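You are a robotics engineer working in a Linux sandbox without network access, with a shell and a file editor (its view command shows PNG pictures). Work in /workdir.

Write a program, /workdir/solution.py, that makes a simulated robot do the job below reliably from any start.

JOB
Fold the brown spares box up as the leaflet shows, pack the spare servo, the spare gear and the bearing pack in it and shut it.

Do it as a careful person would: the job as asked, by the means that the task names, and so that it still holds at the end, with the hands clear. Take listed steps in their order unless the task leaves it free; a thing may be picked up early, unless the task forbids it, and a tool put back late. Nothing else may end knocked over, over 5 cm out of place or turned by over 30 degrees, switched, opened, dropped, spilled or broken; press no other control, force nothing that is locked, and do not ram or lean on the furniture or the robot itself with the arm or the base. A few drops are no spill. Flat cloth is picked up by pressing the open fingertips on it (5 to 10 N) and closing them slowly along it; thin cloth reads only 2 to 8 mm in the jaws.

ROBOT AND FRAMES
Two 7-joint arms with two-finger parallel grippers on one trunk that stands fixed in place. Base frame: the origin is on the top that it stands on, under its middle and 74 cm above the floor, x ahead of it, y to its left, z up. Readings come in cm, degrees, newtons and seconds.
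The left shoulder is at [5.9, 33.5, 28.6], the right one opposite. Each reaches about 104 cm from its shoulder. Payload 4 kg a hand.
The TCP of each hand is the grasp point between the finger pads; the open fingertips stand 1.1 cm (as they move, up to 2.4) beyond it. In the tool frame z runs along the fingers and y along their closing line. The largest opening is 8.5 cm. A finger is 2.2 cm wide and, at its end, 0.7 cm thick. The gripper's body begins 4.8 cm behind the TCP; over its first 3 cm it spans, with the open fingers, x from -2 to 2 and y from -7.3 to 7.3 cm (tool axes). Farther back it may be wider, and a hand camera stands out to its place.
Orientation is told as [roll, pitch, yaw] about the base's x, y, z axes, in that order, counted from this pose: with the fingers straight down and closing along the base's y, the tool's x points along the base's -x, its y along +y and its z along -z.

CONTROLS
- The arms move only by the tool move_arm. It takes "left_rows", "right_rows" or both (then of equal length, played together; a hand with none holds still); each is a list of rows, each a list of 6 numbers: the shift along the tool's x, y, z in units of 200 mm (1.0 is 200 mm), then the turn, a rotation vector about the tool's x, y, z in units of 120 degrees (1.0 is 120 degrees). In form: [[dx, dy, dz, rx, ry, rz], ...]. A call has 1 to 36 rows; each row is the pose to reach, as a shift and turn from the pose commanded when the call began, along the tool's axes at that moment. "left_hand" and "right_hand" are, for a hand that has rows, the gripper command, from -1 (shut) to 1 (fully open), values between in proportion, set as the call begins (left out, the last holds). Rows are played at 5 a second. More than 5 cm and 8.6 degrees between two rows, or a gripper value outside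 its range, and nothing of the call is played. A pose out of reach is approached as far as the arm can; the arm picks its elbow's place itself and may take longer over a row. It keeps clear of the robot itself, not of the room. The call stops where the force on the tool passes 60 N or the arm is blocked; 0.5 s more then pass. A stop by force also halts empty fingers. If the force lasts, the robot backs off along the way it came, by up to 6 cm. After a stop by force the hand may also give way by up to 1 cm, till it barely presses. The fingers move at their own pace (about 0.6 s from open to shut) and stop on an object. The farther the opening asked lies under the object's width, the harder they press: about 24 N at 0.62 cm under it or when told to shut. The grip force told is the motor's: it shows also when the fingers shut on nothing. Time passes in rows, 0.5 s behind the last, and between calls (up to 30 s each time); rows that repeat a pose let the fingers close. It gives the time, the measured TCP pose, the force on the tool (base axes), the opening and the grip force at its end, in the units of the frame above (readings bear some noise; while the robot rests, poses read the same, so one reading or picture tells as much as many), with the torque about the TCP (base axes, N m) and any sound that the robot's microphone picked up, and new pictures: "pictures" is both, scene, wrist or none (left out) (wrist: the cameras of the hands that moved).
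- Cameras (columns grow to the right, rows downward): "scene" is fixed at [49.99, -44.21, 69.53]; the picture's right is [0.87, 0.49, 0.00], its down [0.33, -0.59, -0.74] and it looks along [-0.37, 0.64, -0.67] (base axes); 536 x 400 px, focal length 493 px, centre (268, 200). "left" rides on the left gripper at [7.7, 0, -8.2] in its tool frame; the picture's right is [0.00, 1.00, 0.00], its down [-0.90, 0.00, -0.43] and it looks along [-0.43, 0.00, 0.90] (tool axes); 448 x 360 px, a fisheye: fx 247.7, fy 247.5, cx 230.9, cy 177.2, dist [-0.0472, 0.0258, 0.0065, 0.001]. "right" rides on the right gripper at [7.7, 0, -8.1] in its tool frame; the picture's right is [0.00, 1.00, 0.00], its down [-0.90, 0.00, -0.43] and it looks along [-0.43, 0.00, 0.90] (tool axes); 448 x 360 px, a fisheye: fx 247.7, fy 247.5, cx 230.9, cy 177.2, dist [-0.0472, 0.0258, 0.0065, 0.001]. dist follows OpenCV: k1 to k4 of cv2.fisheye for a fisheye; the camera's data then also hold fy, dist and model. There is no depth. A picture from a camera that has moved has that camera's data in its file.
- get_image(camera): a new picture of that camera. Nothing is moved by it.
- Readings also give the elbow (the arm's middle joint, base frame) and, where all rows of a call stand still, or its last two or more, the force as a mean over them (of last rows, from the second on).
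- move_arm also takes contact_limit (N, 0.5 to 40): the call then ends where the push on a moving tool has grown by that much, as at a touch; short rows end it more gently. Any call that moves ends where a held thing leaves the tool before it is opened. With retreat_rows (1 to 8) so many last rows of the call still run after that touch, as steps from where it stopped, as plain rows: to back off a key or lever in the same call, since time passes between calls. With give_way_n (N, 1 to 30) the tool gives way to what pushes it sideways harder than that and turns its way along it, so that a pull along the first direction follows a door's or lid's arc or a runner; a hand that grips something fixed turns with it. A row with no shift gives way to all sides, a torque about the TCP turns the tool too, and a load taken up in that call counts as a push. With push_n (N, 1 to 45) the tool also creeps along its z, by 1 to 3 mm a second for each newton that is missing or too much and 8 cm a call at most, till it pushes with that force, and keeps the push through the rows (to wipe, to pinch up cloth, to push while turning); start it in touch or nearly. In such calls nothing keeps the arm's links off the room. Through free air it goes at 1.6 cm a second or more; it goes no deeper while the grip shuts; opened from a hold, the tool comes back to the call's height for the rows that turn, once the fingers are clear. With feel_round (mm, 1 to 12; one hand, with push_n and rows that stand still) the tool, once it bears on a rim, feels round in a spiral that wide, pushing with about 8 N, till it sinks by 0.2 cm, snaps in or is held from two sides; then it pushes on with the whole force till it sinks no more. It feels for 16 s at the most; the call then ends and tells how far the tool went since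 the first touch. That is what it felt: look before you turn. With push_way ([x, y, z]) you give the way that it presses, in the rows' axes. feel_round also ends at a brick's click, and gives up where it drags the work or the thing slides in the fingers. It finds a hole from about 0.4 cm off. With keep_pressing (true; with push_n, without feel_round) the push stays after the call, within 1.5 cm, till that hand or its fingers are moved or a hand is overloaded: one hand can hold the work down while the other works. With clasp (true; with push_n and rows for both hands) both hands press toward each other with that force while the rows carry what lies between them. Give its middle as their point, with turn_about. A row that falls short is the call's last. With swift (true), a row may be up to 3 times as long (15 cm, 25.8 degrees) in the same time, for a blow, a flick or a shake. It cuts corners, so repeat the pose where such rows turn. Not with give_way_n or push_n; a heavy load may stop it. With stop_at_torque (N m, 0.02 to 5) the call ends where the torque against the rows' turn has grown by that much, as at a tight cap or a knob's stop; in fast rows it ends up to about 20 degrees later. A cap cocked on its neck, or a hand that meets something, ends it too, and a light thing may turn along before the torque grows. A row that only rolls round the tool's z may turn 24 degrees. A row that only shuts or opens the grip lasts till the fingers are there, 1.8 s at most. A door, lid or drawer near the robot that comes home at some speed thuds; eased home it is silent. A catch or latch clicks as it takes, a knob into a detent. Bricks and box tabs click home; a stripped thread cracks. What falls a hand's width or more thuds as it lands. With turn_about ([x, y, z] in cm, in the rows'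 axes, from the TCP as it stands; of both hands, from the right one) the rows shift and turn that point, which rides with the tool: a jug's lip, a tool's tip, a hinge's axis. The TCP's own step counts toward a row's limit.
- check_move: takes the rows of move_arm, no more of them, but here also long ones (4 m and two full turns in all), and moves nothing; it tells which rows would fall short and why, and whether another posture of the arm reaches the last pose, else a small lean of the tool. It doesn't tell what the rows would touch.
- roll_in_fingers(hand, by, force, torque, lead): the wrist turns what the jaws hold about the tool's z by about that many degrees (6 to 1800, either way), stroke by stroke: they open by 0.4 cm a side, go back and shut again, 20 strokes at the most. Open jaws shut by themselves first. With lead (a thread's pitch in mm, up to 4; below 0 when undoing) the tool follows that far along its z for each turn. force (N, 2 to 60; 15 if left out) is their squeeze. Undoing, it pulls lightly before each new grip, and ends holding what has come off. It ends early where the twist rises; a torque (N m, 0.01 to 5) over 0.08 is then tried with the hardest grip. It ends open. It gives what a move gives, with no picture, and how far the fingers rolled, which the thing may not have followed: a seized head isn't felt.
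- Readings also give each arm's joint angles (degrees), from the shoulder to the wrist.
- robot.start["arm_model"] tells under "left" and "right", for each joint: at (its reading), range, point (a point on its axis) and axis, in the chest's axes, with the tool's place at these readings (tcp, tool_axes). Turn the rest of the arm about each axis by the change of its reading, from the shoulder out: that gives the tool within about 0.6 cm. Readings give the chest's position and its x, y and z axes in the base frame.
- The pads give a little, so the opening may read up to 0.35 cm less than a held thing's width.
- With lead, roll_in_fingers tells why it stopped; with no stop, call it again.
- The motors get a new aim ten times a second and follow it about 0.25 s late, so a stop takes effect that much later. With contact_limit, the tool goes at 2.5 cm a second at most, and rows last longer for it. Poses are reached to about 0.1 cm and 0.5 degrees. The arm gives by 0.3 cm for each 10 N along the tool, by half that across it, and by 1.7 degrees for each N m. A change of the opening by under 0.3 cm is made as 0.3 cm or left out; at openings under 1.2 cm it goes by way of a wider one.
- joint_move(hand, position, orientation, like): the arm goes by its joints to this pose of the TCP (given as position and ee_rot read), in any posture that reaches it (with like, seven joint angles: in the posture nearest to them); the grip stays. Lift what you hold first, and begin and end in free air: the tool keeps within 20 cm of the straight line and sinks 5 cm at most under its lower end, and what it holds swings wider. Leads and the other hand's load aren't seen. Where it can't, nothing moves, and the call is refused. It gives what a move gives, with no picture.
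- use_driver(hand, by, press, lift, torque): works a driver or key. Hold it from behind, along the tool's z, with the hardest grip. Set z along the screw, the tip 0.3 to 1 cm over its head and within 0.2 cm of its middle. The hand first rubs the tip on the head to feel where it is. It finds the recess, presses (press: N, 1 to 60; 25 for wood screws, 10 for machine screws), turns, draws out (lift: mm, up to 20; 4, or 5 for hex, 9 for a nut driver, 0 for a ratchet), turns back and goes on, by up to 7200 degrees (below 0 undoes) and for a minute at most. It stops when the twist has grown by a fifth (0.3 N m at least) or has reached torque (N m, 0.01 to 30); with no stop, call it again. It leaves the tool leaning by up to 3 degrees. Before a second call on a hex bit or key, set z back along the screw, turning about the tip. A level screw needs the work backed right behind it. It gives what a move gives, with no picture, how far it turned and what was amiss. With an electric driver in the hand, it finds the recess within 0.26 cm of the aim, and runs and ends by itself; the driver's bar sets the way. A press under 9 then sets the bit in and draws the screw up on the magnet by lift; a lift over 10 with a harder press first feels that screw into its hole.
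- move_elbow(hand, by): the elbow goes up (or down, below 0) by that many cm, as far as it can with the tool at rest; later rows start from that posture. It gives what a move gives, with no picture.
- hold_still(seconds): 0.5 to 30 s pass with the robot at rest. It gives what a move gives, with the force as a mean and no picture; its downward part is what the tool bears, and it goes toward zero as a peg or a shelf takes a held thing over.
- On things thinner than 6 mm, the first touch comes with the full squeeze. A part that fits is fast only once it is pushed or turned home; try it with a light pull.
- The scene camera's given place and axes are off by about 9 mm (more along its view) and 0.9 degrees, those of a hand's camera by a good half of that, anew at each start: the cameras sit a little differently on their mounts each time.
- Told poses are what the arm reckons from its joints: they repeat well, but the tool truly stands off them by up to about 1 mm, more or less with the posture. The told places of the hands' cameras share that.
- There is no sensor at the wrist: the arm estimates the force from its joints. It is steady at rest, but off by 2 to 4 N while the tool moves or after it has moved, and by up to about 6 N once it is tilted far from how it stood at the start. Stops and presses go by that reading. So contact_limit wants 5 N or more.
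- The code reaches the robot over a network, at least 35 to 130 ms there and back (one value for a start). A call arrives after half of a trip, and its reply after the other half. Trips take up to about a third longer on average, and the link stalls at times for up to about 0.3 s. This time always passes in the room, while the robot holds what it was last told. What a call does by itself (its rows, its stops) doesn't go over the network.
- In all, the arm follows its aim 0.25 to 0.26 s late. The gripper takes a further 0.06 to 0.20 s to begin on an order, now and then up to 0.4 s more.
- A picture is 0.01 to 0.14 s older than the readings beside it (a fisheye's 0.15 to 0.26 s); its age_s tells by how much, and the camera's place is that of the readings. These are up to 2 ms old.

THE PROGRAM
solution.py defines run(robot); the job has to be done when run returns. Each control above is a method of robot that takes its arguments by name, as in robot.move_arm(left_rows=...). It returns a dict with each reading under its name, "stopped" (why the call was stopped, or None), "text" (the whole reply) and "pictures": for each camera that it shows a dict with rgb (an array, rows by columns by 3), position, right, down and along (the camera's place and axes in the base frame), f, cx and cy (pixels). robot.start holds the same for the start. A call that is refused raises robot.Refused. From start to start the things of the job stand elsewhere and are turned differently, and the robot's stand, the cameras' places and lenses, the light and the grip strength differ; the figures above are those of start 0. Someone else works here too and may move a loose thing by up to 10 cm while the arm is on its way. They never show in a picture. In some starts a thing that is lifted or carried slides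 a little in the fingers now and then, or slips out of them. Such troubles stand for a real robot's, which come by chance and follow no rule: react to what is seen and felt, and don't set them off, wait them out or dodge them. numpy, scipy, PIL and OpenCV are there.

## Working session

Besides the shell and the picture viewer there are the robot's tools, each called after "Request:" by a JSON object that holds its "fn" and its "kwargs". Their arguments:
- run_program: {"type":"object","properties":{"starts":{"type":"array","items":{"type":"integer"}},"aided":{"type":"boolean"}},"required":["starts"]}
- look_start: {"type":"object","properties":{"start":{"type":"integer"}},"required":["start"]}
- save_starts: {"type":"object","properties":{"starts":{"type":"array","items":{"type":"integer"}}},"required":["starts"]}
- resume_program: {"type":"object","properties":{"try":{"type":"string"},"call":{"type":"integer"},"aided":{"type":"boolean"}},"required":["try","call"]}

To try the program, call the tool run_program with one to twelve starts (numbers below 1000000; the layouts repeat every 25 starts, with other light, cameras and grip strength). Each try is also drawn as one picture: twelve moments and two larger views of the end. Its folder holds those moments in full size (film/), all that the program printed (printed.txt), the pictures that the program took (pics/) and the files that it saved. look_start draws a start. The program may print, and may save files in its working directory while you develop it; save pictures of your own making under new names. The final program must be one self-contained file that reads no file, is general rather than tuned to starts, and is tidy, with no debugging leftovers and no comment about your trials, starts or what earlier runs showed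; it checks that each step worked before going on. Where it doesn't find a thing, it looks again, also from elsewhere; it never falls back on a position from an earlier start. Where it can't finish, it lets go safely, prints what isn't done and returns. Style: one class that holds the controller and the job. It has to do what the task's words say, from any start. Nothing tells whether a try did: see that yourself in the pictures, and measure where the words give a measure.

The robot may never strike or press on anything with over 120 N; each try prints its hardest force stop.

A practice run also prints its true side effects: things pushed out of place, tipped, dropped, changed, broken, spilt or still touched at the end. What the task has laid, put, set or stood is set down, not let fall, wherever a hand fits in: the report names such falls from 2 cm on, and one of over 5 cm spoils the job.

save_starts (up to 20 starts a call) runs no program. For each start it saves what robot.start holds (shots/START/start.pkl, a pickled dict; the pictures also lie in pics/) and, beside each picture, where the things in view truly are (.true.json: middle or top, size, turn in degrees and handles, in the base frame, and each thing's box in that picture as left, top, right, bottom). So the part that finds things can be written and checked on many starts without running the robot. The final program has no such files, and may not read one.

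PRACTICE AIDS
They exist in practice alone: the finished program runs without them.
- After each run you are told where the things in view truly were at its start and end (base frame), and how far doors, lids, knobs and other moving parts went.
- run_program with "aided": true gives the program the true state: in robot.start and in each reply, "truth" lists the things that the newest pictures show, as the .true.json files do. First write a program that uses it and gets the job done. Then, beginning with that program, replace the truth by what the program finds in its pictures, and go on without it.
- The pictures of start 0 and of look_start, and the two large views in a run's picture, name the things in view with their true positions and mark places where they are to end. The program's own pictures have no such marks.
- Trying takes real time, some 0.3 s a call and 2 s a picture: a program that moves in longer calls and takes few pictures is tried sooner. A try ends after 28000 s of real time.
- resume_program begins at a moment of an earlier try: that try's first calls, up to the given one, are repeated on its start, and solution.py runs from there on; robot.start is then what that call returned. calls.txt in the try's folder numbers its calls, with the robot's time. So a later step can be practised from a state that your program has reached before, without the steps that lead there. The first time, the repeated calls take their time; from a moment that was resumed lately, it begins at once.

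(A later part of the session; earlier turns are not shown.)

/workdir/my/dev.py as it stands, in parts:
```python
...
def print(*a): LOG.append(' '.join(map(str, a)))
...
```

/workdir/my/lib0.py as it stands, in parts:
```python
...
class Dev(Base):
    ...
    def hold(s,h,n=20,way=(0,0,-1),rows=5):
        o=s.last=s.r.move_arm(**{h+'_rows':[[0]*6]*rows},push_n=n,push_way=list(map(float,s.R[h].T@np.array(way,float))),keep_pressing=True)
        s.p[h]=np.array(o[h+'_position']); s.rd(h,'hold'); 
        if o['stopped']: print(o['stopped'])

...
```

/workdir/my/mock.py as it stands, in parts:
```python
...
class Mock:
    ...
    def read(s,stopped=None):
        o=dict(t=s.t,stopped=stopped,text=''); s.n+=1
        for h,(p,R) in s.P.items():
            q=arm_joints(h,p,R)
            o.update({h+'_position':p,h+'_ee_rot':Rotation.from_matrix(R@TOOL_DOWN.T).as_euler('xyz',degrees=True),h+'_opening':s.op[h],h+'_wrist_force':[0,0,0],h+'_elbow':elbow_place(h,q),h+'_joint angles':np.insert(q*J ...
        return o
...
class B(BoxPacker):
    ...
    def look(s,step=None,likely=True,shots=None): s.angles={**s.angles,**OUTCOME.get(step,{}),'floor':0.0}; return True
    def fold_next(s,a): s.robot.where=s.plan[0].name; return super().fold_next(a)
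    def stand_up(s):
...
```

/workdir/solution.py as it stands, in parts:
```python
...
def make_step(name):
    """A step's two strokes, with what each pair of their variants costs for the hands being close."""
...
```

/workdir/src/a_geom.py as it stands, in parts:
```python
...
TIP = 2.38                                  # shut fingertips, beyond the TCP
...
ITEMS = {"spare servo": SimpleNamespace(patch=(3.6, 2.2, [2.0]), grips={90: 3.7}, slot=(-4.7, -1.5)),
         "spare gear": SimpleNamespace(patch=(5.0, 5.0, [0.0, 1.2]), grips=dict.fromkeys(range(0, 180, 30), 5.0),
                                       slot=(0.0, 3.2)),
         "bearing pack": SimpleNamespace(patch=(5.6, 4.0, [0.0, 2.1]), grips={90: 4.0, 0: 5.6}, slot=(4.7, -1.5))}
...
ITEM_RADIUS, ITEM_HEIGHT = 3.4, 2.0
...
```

```bash
cd /workdir && sed -n 1,351p src/b_moves.py
```

```text
# ------------------------------------------------------------------------- strokes of one hand
def make_stroke(turns, places, states, cost, openings=0.0, samples=None, touching=FINGER_BALLS + 2,
                margin=(0.8, -0.3), presses=False):
    """One movement in a thing's own frame, in those variants that keep the hand off the card.

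    places[i, j] and turns[i, j] are the tool's pose for variant i at point j, and states[j] the
    creases there.  The hand's first `touching` balls are meant to meet the card; `margin` is what
    the others should keep, and must keep.  Planning looks at the points listed in `samples`, and
    wants a stiff posture for a hand that `presses` hard.
    """
    openings = np.broadcast_to(openings, len(states))
    turns = np.broadcast_to(turns if turns.ndim == 4 else turns[:, None], places.shape + (3,))
    gaps = []
    for j, state in enumerate(states):
        centres, radii = hand_balls(places[:, j], turns[:, j], openings[j])
        gaps.append((card_distance(centres[:, touching:], state) - radii[touching:]).min(-1))
    cost = cost + shortfall(np.min(gaps, 0), *margin)
    keep = np.isfinite(cost)
    if samples is None:
        samples = [0, 0, *np.linspace(1, len(states) - 1, 5).astype(int)]
    return SimpleNamespace(turns=turns[keep], places=places[keep], cost=cost[keep], states=states,
                           openings=openings, samples=samples, presses=presses)


def leanings(cameras, tilts, leans):
    """Every combination as tool orientations, with its tilt."""
    combos = np.array([(camera, tilt, lean) for camera in cameras for tilt in tilts
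                       for lean in (leans if tilt else leans[:1])], float)
    return tool_turn(*combos.T), combos[:, 1]


def on_tips(turns, tips, length=TIP):
    """The TCP's places for each orientation, such that the lowest corner of the fingertips is level with tips."""
    sag = 1.1 * np.abs(turns[:, 2, 0]) + 0.6 * np.abs(turns[:, 2, 1])
    return tips + (sag[:, None] * Z - length * turns[..., 2])[:, None]


def finger_reach(turns, normal):
    """How far the shut fingertips stand out from their axis along a direction."""
    x, y = np.abs(turns[..., 0] @ normal), np.abs(turns[..., 1] @ normal)
    return np.maximum(1.1 * x + 0.6 * y, 0.6 * x + 1.1 * y)


def hold_stroke(states, spots):
    """Press the shut fingers on one of some spots of a flat panel.

    Where the states have the box tipped, the fingers first lay the raised lid flat, along its arc.
    """
    rise = states[0].get("floor", 0.0)
    turns, tilts = leanings(range(0, 360, 30 if rise else 60), [0, 20, 35], range(0, 360, 45))
    if rise:
        slopes = np.linspace(60.0, 15.0, 7)
        lead = [{**states[0], "floor": max(rise - slope, 0.0)} for slope in slopes]
        ways = [[on_panel({"back wall": slope}, "lid", x, y, CARD) for slope in slopes] for x, y in spots]
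    else:
        lead, ways = [states[0]] * 2, [[(x, y, CARD + z) for z in (6.0, 3.0)] for x, y in spots]
    places = [on_tips(turns, np.array(way + [(x, y, CARD)] * len(states))) for way, (x, y) in zip(ways, spots)]
    return make_stroke(np.tile(turns, (len(spots), 1, 1)), np.concatenate(places), lead + states,
                       np.tile(0.04 * np.abs(tilts - 15), len(spots)), samples=[0, -1],
                       touching=FINGER_BALLS if rise else 0, margin=(2.0, 0.6), presses=True)


def crease_stroke(angles, name):
    """Lift a flat panel by its edge with the shut fingers and swing it over.

    The fingers are aimed inside the edge's arc, so that they bear on the edge and friction lifts it.
    """
    hinge, length, top = CREASES[name]
    outward = PANELS[name][2]
    azimuth = azimuth_of(outward)
    turns, tilts = leanings([azimuth, azimuth + 180], [0, 12, 24, 33], [azimuth + 90, azimuth - 90])
    swing = np.array([0, 0, 0, *np.arange(0.0, 15.0, 2.5), *np.arange(15.0, top, 5.0), top])
    radius = length - np.interp(swing, [0, 30, 75], [0.6, 0.75, 1.0])
    skin = np.interp(swing, [45, 90], [0.0, CARD / 2])
    sin, cos = np.sin(np.radians(swing)), np.cos(np.radians(swing))
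    out = np.concatenate([[length + EDGE_GAP] * 2, radius * cos + skin * sin]) + 1.1
    up = np.concatenate([[6.0, 0.0], radius * sin + skin * (1 - cos)])
    tips = np.array([*hinge, 0.0]) + out[:, None] * outward + up[:, None] * Z
    states = [{**angles, name: a} for a in [0, 0, *swing]]
    if "wing" in name:                          # the hand waits aside till the other one has laid the lid flat
        tips[0] += 1.5 * outward + 4.0 * Z
        states[1:] = [{**state, **TIPPED} for state in states[1:]]
    return make_stroke(turns, on_tips(turns, tips), states, 0.15 * tilts)


def ear_stroke(angles, name):
    """Sweep an ear inward with the shut fingers, low down and near its end.

    The wrist leans only away from the crease: else the fingers would bear on the ear's top edge,
    and the side wall would fold in its stead.
    """
    side, end = (1 if name.startswith("right") else -1), PANELS[name][2]
    turns, tilts = leanings(range(0, 360, 45), [0, 15, 28], [azimuth_of(end)])
    hinge = np.array([9.75 * side, 7.33 * end[1], 1.0])
    swing = np.array([-40, -40, -25, *np.arange(-10.0, 155.0, 10.0), 158])
    places = []
    for a in np.radians(swing):
        along, normal = end * np.cos(a) - side * X * np.sin(a), end * np.sin(a) + side * X * np.cos(a)
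        offset = finger_reach(turns, normal) + CARD / 2
        places.append(hinge + 4.2 * along + offset[:, None] * normal)
    places = on_tips(turns, np.stack(places, 1))
    places[:, 0] -= 5.5 * turns[..., 2]
    return make_stroke(turns, places, [{**angles, name: max(a, 0)} for a in swing], 0.15 * tilts)


def front_wall_stroke(angles):
    """Pinch the creased inner wall, keep it upright, and swing the front wall up by it."""
    turns, tilts = leanings([0, 180], [0, 12, 24], [0, 180])
    swing = np.array([0, *np.arange(0.0, 91.0, 6.0)])
    tips = [0.0, -7.65, 1.7] + 5.44 * spin(-X, swing) @ -Y
    tips[0] += 5.5 * Z
    states = [angles] * 2 + [{**angles, "front wall": a, "inner wall": 90 - a} for a in swing[2:]]
    return make_stroke(turns, on_tips(turns, tips), states, 0.1 * tilts, openings=[7.0] * 2 + [0.0] * (len(swing) - 2))


def roll_path(angles):
    """Push the front wall up and roll the inner wall over the ears: the fingertips' places, and the creases.

    The first six places bring the front wall up: by the inner wall where that stands upright, and by
    friction on the ridge where it has been rolled over before.
    """
    states = [{**angles, "front wall": a} for a in np.linspace(min(angles["front wall"], 80.0), 90.0, 4)]
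    if angles.get("wall top", 0.0) + angles["inner wall"] < 75:
        tips = [on_panel(state, "inner wall", 0.0, -16.2, 0.0) - 1.1 * Y for state in states]
        lead = np.array([[0.0, -2.0, 4.5], [0.0, -2.0, 0.6]])
        roll = [(-5.0, 6.8, 3, 65), (-3.0, 5.4, 6, 85), (-2.8, 4.3, 8, 95), (-3.0, 3.3, 15, 105), (-3.6, 2.6, 25, 112)]
    else:
        tips = [on_panel(state, "wall top", 0.0, -13.09, 0.0) - [0.0, 0.4, 0.3] for state in states]
        lead = np.array([[0.0, -2.0, 5.0], [0.0, -1.2, 0.2]])
        roll = [(-5.3, 5.0, 40, 85), (-4.6, 4.2, 40, 92), (-4.2, 3.3, 40, 100)]
    tips, states = [*(tips[0] + lead), *tips], [angles, angles, *states]
    for y, z, top, inner in roll + [(-4.5, 2.2, 40, 116), (-5.2, 2.1, 50, 118), (-5.9, 2.1, 56, 120)]:
        if z < tips[5][2]:
            tips.append(np.array([0.0, y, z]))
            states.append({**states[5], "wall top": top, "inner wall": inner})
    return np.array(tips), states


def roll_stroke(angles):
    tips, states = roll_path(angles)
    turns, tilts = leanings([90, -90], [0, 12, 24], [0, 180])
    return make_stroke(turns, on_tips(turns, tips), states, 0.12 * tilts, samples=[0, 0, 1, 5, 7, 9, 11, 13],
                       presses=True)


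def raise_stroke(angles):
    """Push on the lid's creased flap with the shut fingers: friction swings the back wall up."""
    swing = np.array([0, 0, 0, *np.arange(4.0, 105.0, 4.0)])
    lid = np.interp(swing, [0, 12, 40], [0.0, 7.0, 14.0])
    flap = np.interp(swing, [0, 8, 40], [88.0, 85.0, 68.0])
    states = [{**angles, "back wall": s - a, "lid": a, "lid flap": b} for s, a, b in zip(swing, lid, flap)]
    tips = np.array([on_panel(state, "lid flap", 0.0, 28.4, 0.0) for state in states]) + 1.1 * Y
    tips[:2] += [[0.0, 4.0, 5.0], [0.0, 4.0, 0.0]]
    states[:2] = [angles, angles]
    turns, tilts = leanings([90, -90], [0, 12, 24], [0, 180])
    return make_stroke(turns, on_tips(turns, tips), states, 0.1 * tilts)


def shut_strokes(angles):
    """Shut the lid with two hands, point for point in step; `phases` names each point's part.

    The rear hand pushes the lid over while the front hand braces the front wall.  The front hand then
    takes the lid by its flap, the rear hand goes behind the back wall as a stop, and the front hand
    tucks the flap in and presses the lid home.
    """
    def state(lid, flap):
        return {**angles, "back wall": 90.0, "lid": lid, "lid flap": flap}

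    def behind(creases):
        if creases["back wall"] + creases["lid"] < 90:
            return on_panel(creases, "lid", 0.0, 26.94, 0.0) - 2.9 * Z
        return on_panel(creases, "lid", 0.0, 24.0, 0.0)

    def on_flap(lid, flap):
        return on_panel(state(lid, flap), "lid flap", 0.0, 28.9, 0.0)

    def add(phase, creases, rear=None, front=None, tilt=None):
        """Add a point, at which all that is left out stays as it was."""
        point = [phase, creases, rear, front, tilt]
        line.append([line[-1][n] if part is None else part for n, part in enumerate(point)])

    line, brace = [], np.array([0.0, -7.9, 5.1])
    start = behind({**angles, "back wall": angles["back wall"] - 17})
    add("hover", angles, start + 6 * Z, brace - 6 * BRACE, 28.0)
    add("brace", angles, front=brace)
    add("push", angles, rear=start)
    for swing in np.linspace(angles["back wall"] + angles["lid"], 151.0, 24):
        pushed = {**angles, "back wall": min(swing - 10.0, 90.0), "lid": max(swing - 90.0, 10.0)}
        add("push", pushed, rear=behind(pushed))
    held, slid = state(57.0, angles["lid flap"]), behind(pushed) + [0, 2.6, -1.5]
    add("push", held, rear=slid)
    for point in (brace + [0, -1, 1.5], brace + [0, -3.5, 3.5]):
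        add("unbrace", held, front=point)
    for point in (brace + [0, -4, 8.5], on_flap(60, 44) + [0, -2, 2.5]):
        add("reach", held, front=point, tilt=20.0)
    for lid, flap in ((60, 44), (62, 55), (64, 64)):
        add("take", state(lid, flap), front=on_flap(lid, flap))
    for point in (slid + [0, 2, 3], [0, 10, 12], [0, 9, 3.8], [0, 7.75, 3.8]):
        add("stop", state(64, 64), rear=point)
    for lid, flap, tilt in ((64, 70, 20), (65, 80, 20), (66, 90, 20), (68, 100, 20), (69, 108, 20), (72, 110, 20),
                            (75, 110, 18), (77, 106, 13), (78.5, 103, 8), (79.7, 100, 6)):
        add("tuck", state(lid, flap), front=on_flap(lid, flap), tilt=tilt)
    tucked, last = state(79.0, 95.0), line[-1][3]
    add("leave", tucked, front=last + [0, -1.2, 0.1])
    for point in (last + [0, -3, 1.2], [0, -9, 11], [0, -3, 11], [0, -3, 8.5]):
        add("over", tucked, front=point, tilt=20.0)
    add("press", state(90.0, 90.0), front=[0, -3, 5.3])
    phases, states, rear, front, front_tilts = zip(*line)
    phases = np.array(phases)
    samples = [0, 1, 2, 12, 20, *np.flatnonzero(phases[1:] != phases[:-1])[2:], -1]

    turns, tilts = leanings([90, -90], [0, 15, 27], [0, 180, 90])
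    edge = 1.1 * np.sign(turns[..., 1:2, 0]) * turns[..., 0]
    rear = make_stroke(turns, np.array(rear) + (edge - TIP * turns[..., 2])[:, None], states, 0.08 * tilts,
                       samples=samples, touching=FINGER_BALLS + 8)
    turns, tilts = leanings([90, -90], [0, 15, 27], [0, 180])
    turns = spin(X, front_tilts) @ turns[:, None]
    braced = np.isin(phases, ["hover", "brace", "push", "unbrace"])
    edge = np.where(braced[:, None], 0.0, 1.1) * np.sign(turns[..., 1:2, 0]) * turns[..., 0]
    front = make_stroke(turns, np.array(front) - edge - TIP * turns[..., 2], states, 0.08 * tilts,
                        samples=samples, presses=True)
    rear.phases = phases
    return rear, front


def step_strokes(name):
    """The strokes of the working and of the holding hand for a step, clear of all that is folded by then."""
    angles = {}
    for stage in STAGES[:1 + next(n for n, stage in enumerate(STAGES) if name in stage)]:
        for other in stage:
            angles.update(OUTCOME[other] if other != name else {})
    if name == "lid":
        return shut_strokes(angles)
    if "wing" in name:
        work, spots = crease_stroke(angles, name), [(-x * PANELS[name][2][0], y) for x in (2.5, 5.5) for y in (17, 20)]
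    elif name in CREASES:
        work = crease_stroke(angles, name)
        middle = np.array([0.0, 21.0 if "lid" in name else 0.0])
        spots = middle - np.array([[0, 0], [4.5, 0], [3, 3], [3, -3]]) @ [PANELS[name][2][:2], PANELS[name][2][1::-1]]
    elif "ear" in name:
        work, spots = ear_stroke(angles, name), [(x, y) for x in (-4, 4) for y in (-3, 3, 10)]
    elif name == "back wall":
        work, spots = raise_stroke(angles), [(0, 0), (0, -2), (-3, 0), (3, 0), (0, -4)]
    elif name == "front wall":
        work, spots = front_wall_stroke(angles), [(0, 0), (0, 4), (-4, 3), (4, 3)]
    else:
        work, spots = roll_stroke(angles), [(0, 2.5), (0, 4.5), (-3, 4), (3, 4)]
    return work, hold_stroke([work.states[j] for j in work.samples[2:]], spots)


def make_step(name):
    """A step's two strokes, with what each pair of their variants costs for the hands being close."""
    work, hold = step_strokes(name)
    beside = np.array(hold.samples)[np.minimum(np.arange(len(work.samples)), len(hold.samples) - 1)]
    holding = hand_balls(hold.places[:, beside], hold.turns[:, beside])
    gaps = [ball_gap(hand_balls(places[work.samples], turns[work.samples], work.openings.max()), holding).min(-1)
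            for places, turns in zip(work.places, work.turns)]
    crowding = shortfall(np.array(gaps), *HAND_MARGIN)
    support = [[x, SUPPORT[name], 0.0] for x in (-6.0, 6.0) if name in SUPPORT]
    righting = righting_stroke(work.states[-1]) if "wing" in name else None
    return SimpleNamespace(work=work, hold=hold, beside=beside, crowding=crowding, support=support, righting=righting,
                           least=(work.cost[:, None] + hold.cost + crowding).min())


def remaining(stages, done):
    """The stages without the steps that are done."""
    return [rest for rest in ([name for name in stage if name not in done] for stage in stages) if rest]


def raised_sides(angles):
    """The signs of x at which a side wall is up."""
    return [s for s, name in ((1, "right side"), (-1, "left side")) if angles.get(name, 0.0) > 70]


def is_tipped(angles):
    """Whether the box lies tipped back on its lid."""
    return angles.get("floor", 0.0) > TIPPED["floor"] / 2


def is_covered(angles):
    """Whether the lid hangs over the box, so that no wall can be pinched."""
    return angles.get("back wall", 0.0) + angles.get("lid", 0.0) > 120.0


def nudge_stroke(length):
    """Slide an item along its x by a length: push it from behind, if need be off its middle, or draw it by its top.

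    The variants that draw it are marked `on_top`.  They are planned from TOP_LEAD along their way, since
    the fingers have room over an item even where that lies against a wall.
    """
    turns, tilts = leanings(range(0, 360, 45), [0, 20, 35], range(0, 360, 45))
    behind = np.array([[-4.7, 0.0, 6.0], [-4.7, 0.0, 0.4], [-3.0, 0.0, 0.4], [length - 3.0, 0.0, 0.4]])
    on_top = np.array([[TOP_LEAD, 0, 6.0], [TOP_LEAD, 0, 0], [4.5, 0, 0], [length, 0, 0]]) + [0.5, 0.0, ITEM_HEIGHT]
    paths = ((behind, 0.0), (behind - 1.5 * Y, 4.5), (behind + 1.5 * Y, 4.5), (on_top, 2.0))
    places = np.concatenate([on_tips(turns, tips) for tips, _ in paths])
    cost = np.concatenate([0.003 * tilts ** 2 + toll for _, toll in paths])
    stroke = make_stroke(np.tile(turns, (len(paths), 1, 1)), places, [{}] * 4, cost, samples=[0, 1, 2, 3])
    stroke.on_top = np.repeat([tips is on_top for tips, _ in paths], len(turns))
    return stroke


def tow_stroke(angles):
    """Take hold of the box to slide it: pinch a side wall that is up, or else press on the flat floor."""
    sides = raised_sides(angles)
    if not sides:
        turns, tilts = leanings(range(0, 360, 45), [0, 20, 35], range(0, 360, 45))
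        tips = np.array([[0.0, 6.0, 5.0 + CARD], [0.0, 6.0, CARD]])
        return make_stroke(turns, on_tips(turns, tips), [{}] * 2, 0.003 * tilts ** 2, samples=[0, 1])
    turns, tilts = leanings([90, -90], [0, 20, 35], [90, -90])
    spots = [np.array([[9.7 * s, y, 8.0], [9.7 * s, y, 2.6]]) for s in sides for y in (-3, 0, 3)]
    return make_stroke(np.tile(turns, (len(spots), 1, 1)), np.concatenate([on_tips(turns, tips) for tips in spots]),
                       [angles] * 2, np.tile(0.05 * tilts, len(spots)), openings=3.5, samples=[0, 1])


def righting_stroke(angles):
    """Pinch a side wall of the box that is tipped back, and turn the box down on its floor again."""
    slopes = angles["floor"] * np.array([1.0, *np.linspace(1.0, 0.02, 7)])
    states = [{**angles, "floor": slope} for slope in slopes]
    turns, tilts = leanings([90, -90], [0, 12, 24, 36], [-90])
    turns = spin(-X, slopes) @ turns[:, None]
    ways = [np.array([on_panel(state, "floor", x, y, 2.8) for state in states]) for x in (-9.7, 9.7) for y in (-2, 2)]
    places = [way - np.array([TIP + 6.0, *[TIP] * 7])[:, None] * turns[..., 2] for way in ways]
    return make_stroke(np.tile(turns, (len(ways), 1, 1, 1)), np.concatenate(places), states,
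                       np.tile(0.05 * np.abs(tilts - 18), len(ways)), openings=3.5, samples=[0, 1, 4, 7])


def grasp_stroke(name):
    """Come down on an item with the jaws about level, in the item's own frame; `widths` are the jaws' on it."""
    turns, places, cost, widths = [], [], [], []
    for azimuth, width in ITEMS[name].grips.items():
        cameras = [azimuth + 90, azimuth - 90]
        level, tilts = leanings(cameras, [0, 15, 28, 40], cameras)
        for slant in (0.0,) if name == "spare gear" else (0.0, -12.0, 12.0):
            height = 0.35 + width / 2 * np.sin(np.radians(abs(slant)))
            turns.append(spin(heading(cameras[0]), slant) @ level)
            places.append(on_tips(turns[-1], np.array([[7.5], [height]]) * Z, tip_length(width)))
            cost.append(0.003 * tilts ** 2 + 0.03 * slant ** 2 + 0.5 * width - 1.5)
            widths += [width] * len(level)
    stroke = make_stroke(np.concatenate(turns), np.concatenate(places), [{}] * 2, np.concatenate(cost),
                         openings=max(widths) + JAW_ROOM, samples=[0, 1])
    stroke.widths = np.array(widths)
    return stroke


def view_stroke(height):
    """Hold the hand camera over a spot."""
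    turns, tilts = leanings(range(0, 360, 30), [0, 25], range(0, 360, 60))
    places = height * Z - 0.65 * LENS * turns[..., 0] * [1, 1, 0] - 0.7 * height * turns[..., 2] * [1, 1, 0]
    return make_stroke(turns, places[:, None], [{}], 0.06 * tilts, samples=[0])
```

```bash
cd /workdir && cat src/*.py > solution.py && sed -i 's/def fold_next(s,a): s.robot.where=s.plan\[0\].name; return super().fold_next(a)/def fold_next(s): s.robot.where=s.plan[0].name; return super().fold_next()/' my/mock.py && cat my/r1.py | head -12; sed -n 95,160p src/a_geom.py; cat > my/p11.py <<'E'
exec(open('/workdir/solution.py').read())
st=make_step('back wall'); hold=st.hold
tips = hold.places[:, -1] + TIP * hold.turns[:, -1, :, 2]
print(np.unique(tips[:,:2].round(1),axis=0,return_counts=True))
print(cdist(np.unique(tips[:,:2].round(1),axis=0), [item.slot for item in ITEMS.values()]).min(1), ITEM_RADIUS)
E
python my/p11.py; (time python my/p10.py) 2>&1 | tail -30
```

```text
exec(open('/workdir/my/w5.py').read())
np.set_printoptions(suppress=True, precision=1, linewidth=200)
class Replay:
    def __init__(s,d):
        s.d=d; s.fs={int(f.split('/')[-1].split('_')[0]):f for f in glob.glob(d+'/pics/*.png') if not f.split('/')[-1].startswith('000')}
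        fs=sorted(glob.glob(d+'/pics/000*.png'))+[s.fs[k] for k in sorted(s.fs)[:5]]
        P=[(f.split('_')[-1][:-4],pic(f)) for f in fs]; shots=[]
        for grp in (P[:3],P[3:5],P[5:8]):
            B=[post_balls()]+[arm_balls(c,*hand_of(p),8.5) for c,p in grp if c!='scene']
            shots+=[(c,p,[np.concatenate(x) for x in zip(*B)]) for c,p in grp]
        s.G={c:colour_gains([p for n,p,_ in shots if n==c]) for c in CAMERAS}
        s.M={c:np.zeros(6) for c in CAMERAS}

PANELS = _panels()

# The steps of the folding, each named after its crease; those of one stage go in any order.
STAGES = [["right side", "left side"], ["right front ear", "left front ear", "right back ear", "left back ear"],
          ["inner wall"], ["front wall"], ["wall top"], ["lid flap"], ["back wall"],
          ["right lid wing", "left lid wing"], ["lid"]]
# The angles to which the card springs back after each step.
OUTCOME = {**{name: {name: 85.0} for name in STAGES[0]}, **{name: {name: 93.0} for name in STAGES[1]},
           "inner wall": {"inner wall": 68.0}, "front wall": {"front wall": 50.0, "inner wall": 35.0},
           "wall top": dict.fromkeys(["front wall", "wall top", "inner wall", *STAGES[0], *STAGES[1][:2]], 90.0),
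           "right lid wing": {"right lid wing": 93.0}, "left lid wing": {"left lid wing": 93.0},
           "lid flap": {"lid flap": 46.0}, "back wall": {"back wall": 39.0, "lid": 0.0, "lid flap": 52.0},
           "lid": dict.fromkeys(["back wall", "lid", "lid flap", *STAGES[1][2:]], 90.0)}
# Those of an inner wall that has been rolled over, but whose tabs have not caught.
UNLATCHED = {"front wall": 52.0, "wall top": 39.0, "inner wall": 72.0}
# Those of the box when its raised lid has been laid flat again, which tips it back.
TIPPED = {"floor": 37.0, "back wall": 37.0, "lid": 0.0}
# A step has worked if these creases stay at these angles or more.
ENOUGH = {**{name: {name: 74.0} for name in STAGES[0]}, **{name: {name: 82.0} for name in STAGES[1]},
          "inner wall": {"inner wall": 52.0}, "front wall": {"front wall": 35.0, "inner wall": 10.0},
          "wall top": {"front wall": 78.0, "right side": 70.0, "left side": 70.0},
          "right lid wing": {"right lid wing": 80.0}, "left lid wing": {"left lid wing": 80.0},
          "lid flap": {"lid flap": 28.0}, "back wall": {"back wall": 24.0, "lid": -10.0},
          "lid": {"back wall": 80.0, "lid": 82.0}}
# The steps whose outcome the cameras hardly see from where the hands stand after them.
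HARD_TO_SEE = ("back wall", "right lid wing", "left lid wing")
# Where along the blank these steps need the table under it.
SUPPORT = {"inner wall": -15.0, "right lid wing": 25.0, "left lid wing": 25.0, "lid flap": 25.0, "back wall": 22.0}
LOW_LID = 27.0                              # a lid that slopes less cannot be pushed over from behind
FAIR_COST = 8.0                             # a step that costs less is worth doing without moving the box
EDGE_GAP = 1.3                              # how far from a panel's edge the fingers come down
# Panels that are lifted by their edge: where on the crease, their width, and how far they are overbent.
CREASES = {"right side": ((9.65, 0.0), 4.8, 141.0), "left side": ((-9.65, 0.0), 4.8, 141.0),
           "inner wall": ((0.0, -13.09), 4.61, 130.0), "lid flap": ((0.0, 26.79), 3.91, 100.0),
           "right lid wing": ((9.2, 21.0), 4.05, 159.0), "left lid wing": ((-9.2, 21.0), 4.05, 159.0)}


# ------------------------------------------------------------------------------------- geometry
def unit(v):
    v = np.asarray(v, float)
    return v / np.maximum(np.linalg.norm(v, axis=-1, keepdims=True), 1e-12)


def wrap(angle):
    return (angle + 180.0) % 360.0 - 180.0


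def heading(azimuth):
    a = np.radians(azimuth)
    return np.stack([np.cos(a), np.sin(a), np.zeros_like(a)], -1)


def azimuth_of(v):
    return np.degrees(np.arctan2(v[..., 1], v[..., 0]))


def dot(a, b):
    return np.einsum("...i,...i", a, b)


def spin(axis, angle):
    """Rotation matrices about unit axes; both arguments broadcast."""
    vector = np.asarray(axis, float) * np.radians(np.asarray(angle, float))[..., None]
    return Rotation.from_rotvec(vector.reshape(-1, 3)).as_matrix().reshape(vector.shape[:-1] + (3, 3))

(array([[-3.,  0.],
       [ 0., -2.],
       [ 0.,  0.],
       [ 3.,  0.]]), array([6, 2, 8, 6]))
[2.26715681 4.72652092 3.2        2.26715681] 3.4
(1062, 1063, 1064) [  22.6  -24.6 -139.6] fl 0 bw 15 lid 2 found 181 miss 0 e 0.84 dx 0.05 0.05 like 513 sound True
(1085, 1086, 1087) [  23.6  -25.8 -139.5] fl 0 bw 116 lid 90 found 68 miss 39 e 0.44 dx 0.16 0.20 like 329 sound False
(1085, 1086, 1092, 1096, 1098) [  24.   -26.1 -138.9] fl 0 bw 14 lid -1 found 183 miss 57 e 0.65 dx 0.12 0.13 like 398 sound False
Traceback (most recent call last):
  File "/workdir/my/p10.py", line 22, in <module>
    b.angles={**ang,'back wall':11.}; b.redo_back_wall(); h=b.steps['back wall'].hold
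                                      ~~~~~~~~~~~~~~~~^^
  File "<string>", line 2365, in redo_back_wall
  File "<string>", line 1928, in replan
  File "<string>", line 1648, in make_plan
  File "<string>", line 1624, in next_station
Unfinished: no place was found where both arms can fold the back wall

real	0m43.604s
user	0m43.549s
sys	0m1.870s
```

```bash
cd /workdir && cat src/e_see.py; grep -n "ITEMS = " -A8 src/a_geom.py; grep -n "FREE_FLOOR =" src/*.py; grep -n "def read_box" -A60 src/b_vision.py; tail -30 runs/145_start612023/printed.txt
```

```text
    # ----------------------------------------------------------------------------------- seeing
    def robot_balls(self):
        return [np.concatenate(part) for part in zip(post_balls(), *map(self.standing_balls, HANDS))]

    def shoot(self, cameras=CAMERAS):
        """Pictures with the arms at rest, each with where the robot's parts were."""
        self.wait(0.5)
        balls = self.robot_balls()
        return [(camera, self.robot.get_image(camera=camera)["pictures"][camera], balls) for camera in cameras]

    def views_of(self, shots):
        return [make_view(camera, picture, self.gains[camera], self.mounts[camera], balls)
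                for camera, picture, balls in shots]

    def peek(self, hand, spot, height, earlier):
        """Take a hand's camera over a spot, turned unlike the earlier times, which it adds to."""
        stroke = view_stroke(height)
        pose = np.array([spot[0], spot[1], 0.0])
        places, turns = self.placed(pose, stroke, slice(None))
        cost = self.reach_costs(hand, pose, stroke)[0]
        cost += shortfall(self.loose_gap(hand_balls(places[:, 0], turns[:, 0])), 4.0, 2.0)
        for turn in earlier:
            cost += 6.0 * np.maximum(turns[:, 0, :, 0] @ turn[:, 0], 0.0)
        best = np.argmin(cost)
        if cost[best] == np.inf:
            return []
        earlier.append(turns[best, 0])
        try:
            self.go(hand, places[best, 0], turns[best, 0])
        except Unfinished:
            return []
        return self.shoot([hand])

    def lookouts(self, spot):
        """Pictures from one high place after another, those near a spot first."""
        spots = GROUND[::22, ::22].reshape(-1, 3)
        spots = spots[inside(self.table, spots) > 0]
        for place in spots[np.argsort(np.linalg.norm(spots[:, :2] - spot[:2], axis=-1))]:
            for hand in sorted(HANDS, key=lambda hand: abs(np.linalg.norm(place - SHOULDER[hand]) - 50.0)):
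                shots = self.peek(hand, place, 30.0, [])
                if shots:
                    yield shots
                    break

    def survey(self):
        """Find the table, the leaflet, the blank and the items from high up."""
        shots = [(camera, picture, self.robot_balls()) for camera, picture in self.robot.start["pictures"].items()]
        for hand in HANDS:
            self.follow(hand, [self.position[hand] + 6.0 * Z, self.perch(hand)[0]])
        shots += self.shoot(HANDS)
        for twist in (0.0, 50.0, -50.0):
            for hand in HANDS:
                self.take_posture(hand, *self.perch(hand, twist))
            shots += self.shoot()
            for camera in CAMERAS:
                self.gains[camera] = colour_gains([picture for name, picture, _ in shots if name == camera])
            views = self.views_of(shots)
            if self.map_room(views):
                break
        else:
            raise Unfinished("the table was not seen")
        poses = search_box(views, self.table, {})
        self.pose, more = poses[0], self.lookouts(poses[0])
        while not self.calibrate(views, poses):
            shots = next(more, None)
            if shots is None:
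                raise Unfinished("the blank was not found")
            views += self.views_of(shots)
            poses = search_box(views, self.table, {})
        self.map_room(views)                    # once more, now that the cameras' errors are known
        for name in ITEMS:
            if not self.see_item(name, views):
                self.seek_item(name)

    def map_room(self, views):
        """Note where the table, the walls and the leaflet are.  Returns whether the views show the table."""
        table = find_table(views)
        if table is None:
            return False
        walls = find_walls(views, table)
        self.table, self.room = table, room_distances(find_leaflet(views, table, walls), walls)
        return True

    def calibrate(self, views, poses):
        """Find the flat blank's pose together with the errors of the cameras' mounts.  Returns whether that worked.

        The blank looks much alike end for end, so each of some rough poses is fitted in full before one is chosen.
        """
        fit = max((fit_blank(views, pose, self.mounts) for pose in poses), key=lambda fit: fit.likeness)
        if is_sound(fit):
            self.pose = fit.pose
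            self.mounts.update(fit.mounts)
        for view in views:
            view.mount = self.mounts[view.camera]
        return is_sound(fit)

    def study_blank(self):
        """Look at the flat blank closely from several sides, to know both hand cameras well."""
        shots = []
        for hand in HANDS:
            earlier = []
            for spot, height in (((0, -8, 0), 16.0), ((0, 14, 0), 18.0), ((0, 2, 0), 22.0)):
                shots += self.peek(hand, to_world(self.pose, spot), height, earlier)
        shots += self.shoot(["scene"])
        self.calibrate(self.views_of(shots), [self.pose])

    def see_item(self, name, views, sought=False):
        """Note where the views show an item, if it is sought also less clearly.  Returns whether they show it."""
        found, old = list(sightings(views, name, self.table)), self.items.get(name)
        if sought and not found and name == "spare servo" and name in self.tumbled:
            found = list(sightings(views, name, self.table, loosely=True, plain=True))
        if sought and not found:
            found = list(sightings(views, name, self.table, loosely=True))
            if old is not None and name not in self.tumbled:    # too vague to tell anything but a move
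                found = [(pose, doubt) for pose, doubt in found if np.linalg.norm(pose[:2] - old[:2]) > 4.0]
        if not found:
            return False
        near = [(pose, doubt) for pose, doubt in found if old is not None and np.linalg.norm(pose[:2] - old[:2]) < 12.0]
        pose, doubt = min(near or found, key=lambda sighting: sighting[1])
        if old is None or sought or doubt < 0.25 or np.linalg.norm(pose[:2] - old[:2]) > 1.0 + 3.0 * doubt:
            yaw = 0.0 if old is None else old[2]
            pose[2] = 0.0 if name == "spare gear" else yaw + wrap(2 * (pose[2] - yaw)) / 2
            self.items[name] = pose
        return True

    def seek_item(self, name):
        """Look for an item from other places, the second time round as one that may have tumbled."""
        for _ in range(2):
            for shots in self.lookouts(self.items.get(name, np.zeros(3))):
                if self.see_item(name, self.views_of(shots), sought=True):
                    return
            self.tumbled.add(name)
        raise Unfinished(f"the {name} was not found")

    def close_shots(self, name):
        """Pictures of a crease from above, one from either side of it."""
        _, crease, outward, _ = PANELS[name]
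        shots = []
        for offset in (-6.0, 6.0):
            spot = to_world(self.pose, on_panel(self.angles, name, *crease) + offset * outward)
            hands = sorted(HANDS, key=lambda hand: np.linalg.norm(spot - self.position[hand]))
            tries = (self.peek(hand, spot, height, []) for height in (17.0, 28.0) for hand in hands)
            shots += next(filter(None, tries), [])
        return shots + self.shoot(["scene"])

    def look(self, step=None, likely=True, shots=None):
        """Bring the box's pose up to date and, after a step that is likely to have worked or not, its creases.

        Returns whether the arms could stay where they are for that.
        """
        guesses = [{**self.angles, **OUTCOME[step]}, self.angles][::1 if likely else -1] if step else [self.angles]
        slopes = [0.0, self.angles["floor"]] if is_tipped(self.angles) else [0.0]
        guesses = [{**guess, "floor": slope} for slope in slopes for guess in guesses]
        names = list(ENOUGH.get(step, ()))
        views, more = self.views_of(shots or self.shoot()), self.lookouts(self.pose)
        for peeks in range(5):
            for searching in (False, True):
                fit = read_box(views, guesses, names, self.pose, self.table if searching else None)
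                if is_sound(fit):
                    self.pose, self.angles = fit.pose, fit.angles
                    for name in ITEMS:
                        self.see_item(name, views)
                    return not peeks
            views = views[-3:] + self.views_of(next(more, []))
        raise Unfinished("the box was lost from sight")
48:ITEMS = {"spare servo": SimpleNamespace(patch=(3.6, 2.2, [2.0]), grips={90: 3.7}, slot=(-4.7, -1.5)),
49-         "spare gear": SimpleNamespace(patch=(5.0, 5.0, [0.0, 1.2]), grips=dict.fromkeys(range(0, 180, 30), 5.0),
50-                                       slot=(0.0, 3.2)),
51-         "bearing pack": SimpleNamespace(patch=(5.6, 4.0, [0.0, 2.1]), grips={90: 4.0, 0: 5.6}, slot=(4.7, -1.5))}
52-SERVO_OUTLINE = [(2.0, -1.85), (2.7, 0.8), (2.7, 1.05), (2.0, 1.85)]      # its right half, with the mounting tab
53-DARK_LEVELS = np.geomspace(70.0, 480.0, 13)     # the brightnesses at which a servo's bare side is looked for
54-ITEM_RADIUS, ITEM_HEIGHT = 3.4, 2.0
55-TOP_LEAD = 2.5                              # how far along its way the drawing of an item is first checked
56-JAW_ROOM = 2.5                              # how much wider than an item the jaws come down on it
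src/a_geom.py:60:FREE_FLOOR = np.array([[-8.6, -6.0], [8.6, -6.0], [8.6, 7.2], [-8.6, 7.2]])     # clear of the lid's wings and flap
411:def read_box(views, guesses, names, near, table=None):
412-    """The box's likeliest state, from guesses at its creases; with the table given, its pose is searched for."""
413-    fits = []
414-    for guess in guesses:
415-        pose = near if table is None else locate_box(views, table, guess, near).pose
416-        # The crease under a half-raised lid gives a little whenever the box is handled.
417-        soft = [name for name in ("floor", "back wall") if 0.0 < guess.get(name, 0.0) < 70.0]
418-        for _ in range(4):
419-            fit = fit_box(views, pose, guess, dict.fromkeys(soft, 3.0))
420-            if np.abs(fit.pose - pose) @ [1.0, 1.0, 0.2] < 0.6:
421-                break
422-            pose, guess = fit.pose, fit.angles
423-        if names:
424-            angles = read_creases(views, fit.pose, fit.angles, names)
425-            fit = fit_box(views, fit.pose, angles, dict.fromkeys(soft + names, 3.0))
426-        fit.likeness = likeness(views, fit.pose, fit.angles)
427-        fits.append(fit)
428-    return max(fits, key=lambda fit: fit.likeness + 8.0 * (fit is fits[0]))
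429-
430-
431-def item_corners(name, plain):
432-    """The corners of the coloured part of an item, or of all of a servo that is plain, without its label."""
433-    length, width, heights = ITEMS[name].patch
434-    if name == "spare gear":
435-        ring = heading(np.arange(0.0, 360.0, 15.0))[:, :2] * length / 2
436-    elif plain:
437-        ring, heights = _mirrored(SERVO_OUTLINE), [0.0, ITEM_HEIGHT]
438-    else:
439-        ring = _mirrored([(length / 2, -width / 2), (length / 2, width / 2)])
440-    return np.array([[x, y, z] for z in heights for x, y in ring])
441-
442-
443-def patches(view, name, plain):
444-    """The outlines of the patches that have an item's colour; those of a plain servo are dark and not teal."""
445-    light, warm, _ = view.chroma
446-    masks = [view.colours[name]]
447-    if plain:
448-        masks = [(light < level * np.where(warm > -0.04, 1.0, 0.6)) & ~view.hidden for level in DARK_LEVELS]
449-    for mask in masks:
450-        closed = cv2.morphologyEx(mask.astype(np.uint8), cv2.MORPH_CLOSE, np.ones((3, 3), np.uint8))
451-        yield from (contour for contour in cv2.findContours(closed, cv2.RETR_LIST, cv2.CHAIN_APPROX_NONE)[0]
452-                    if len(contour) > 5 and cv2.contourArea(contour, oriented=True) <= 0)
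453-
454-
455-def stands_out(view, name, plain, contour):
456-    """Whether a patch is more than shaded card or a shadow: vivid or, for a plain servo, grey or black."""
457-    blob = cv2.drawContours(np.zeros(view.hidden.shape, np.uint8), [contour], 0, 1, -1)
458-    if not plain:
459-        return view.vivid[name][(blob > 0) & view.colours[name]].mean() >= 0.35
460-    light, warm, yellow = view.chroma
461-    near, far = (cv2.dilate(blob, np.ones((size, size), np.uint8)) for size in (3, 9))
462-    inner, ring = blob > 0, (far > near) & ~view.hidden
463-    hollow = cv2.contourArea(contour) < 0.75 * cv2.contourArea(cv2.convexHull(contour))
464-    if hollow or not ring.any() or (view.colours["table"] | view.colours["card"])[ring].mean() < 0.4:
465-        return False
466-    contrast = np.percentile(light[ring], 30) / np.percentile(light[inner], 70)
467-    grey = -0.07 < np.median(warm[inner]) < 0.15 and np.median(yellow[inner]) < 0.12
468-    on_table = view.colours["table"][ring].mean() > 0.8 and np.median(warm[inner]) > -0.03
469-    return contrast > 1.15 or on_table if grey else contrast > 1.6 and np.median(light[inner]) < 100
470-
471-
Stopped: the lid did not stay folded.  Not done: fold the lid.
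```

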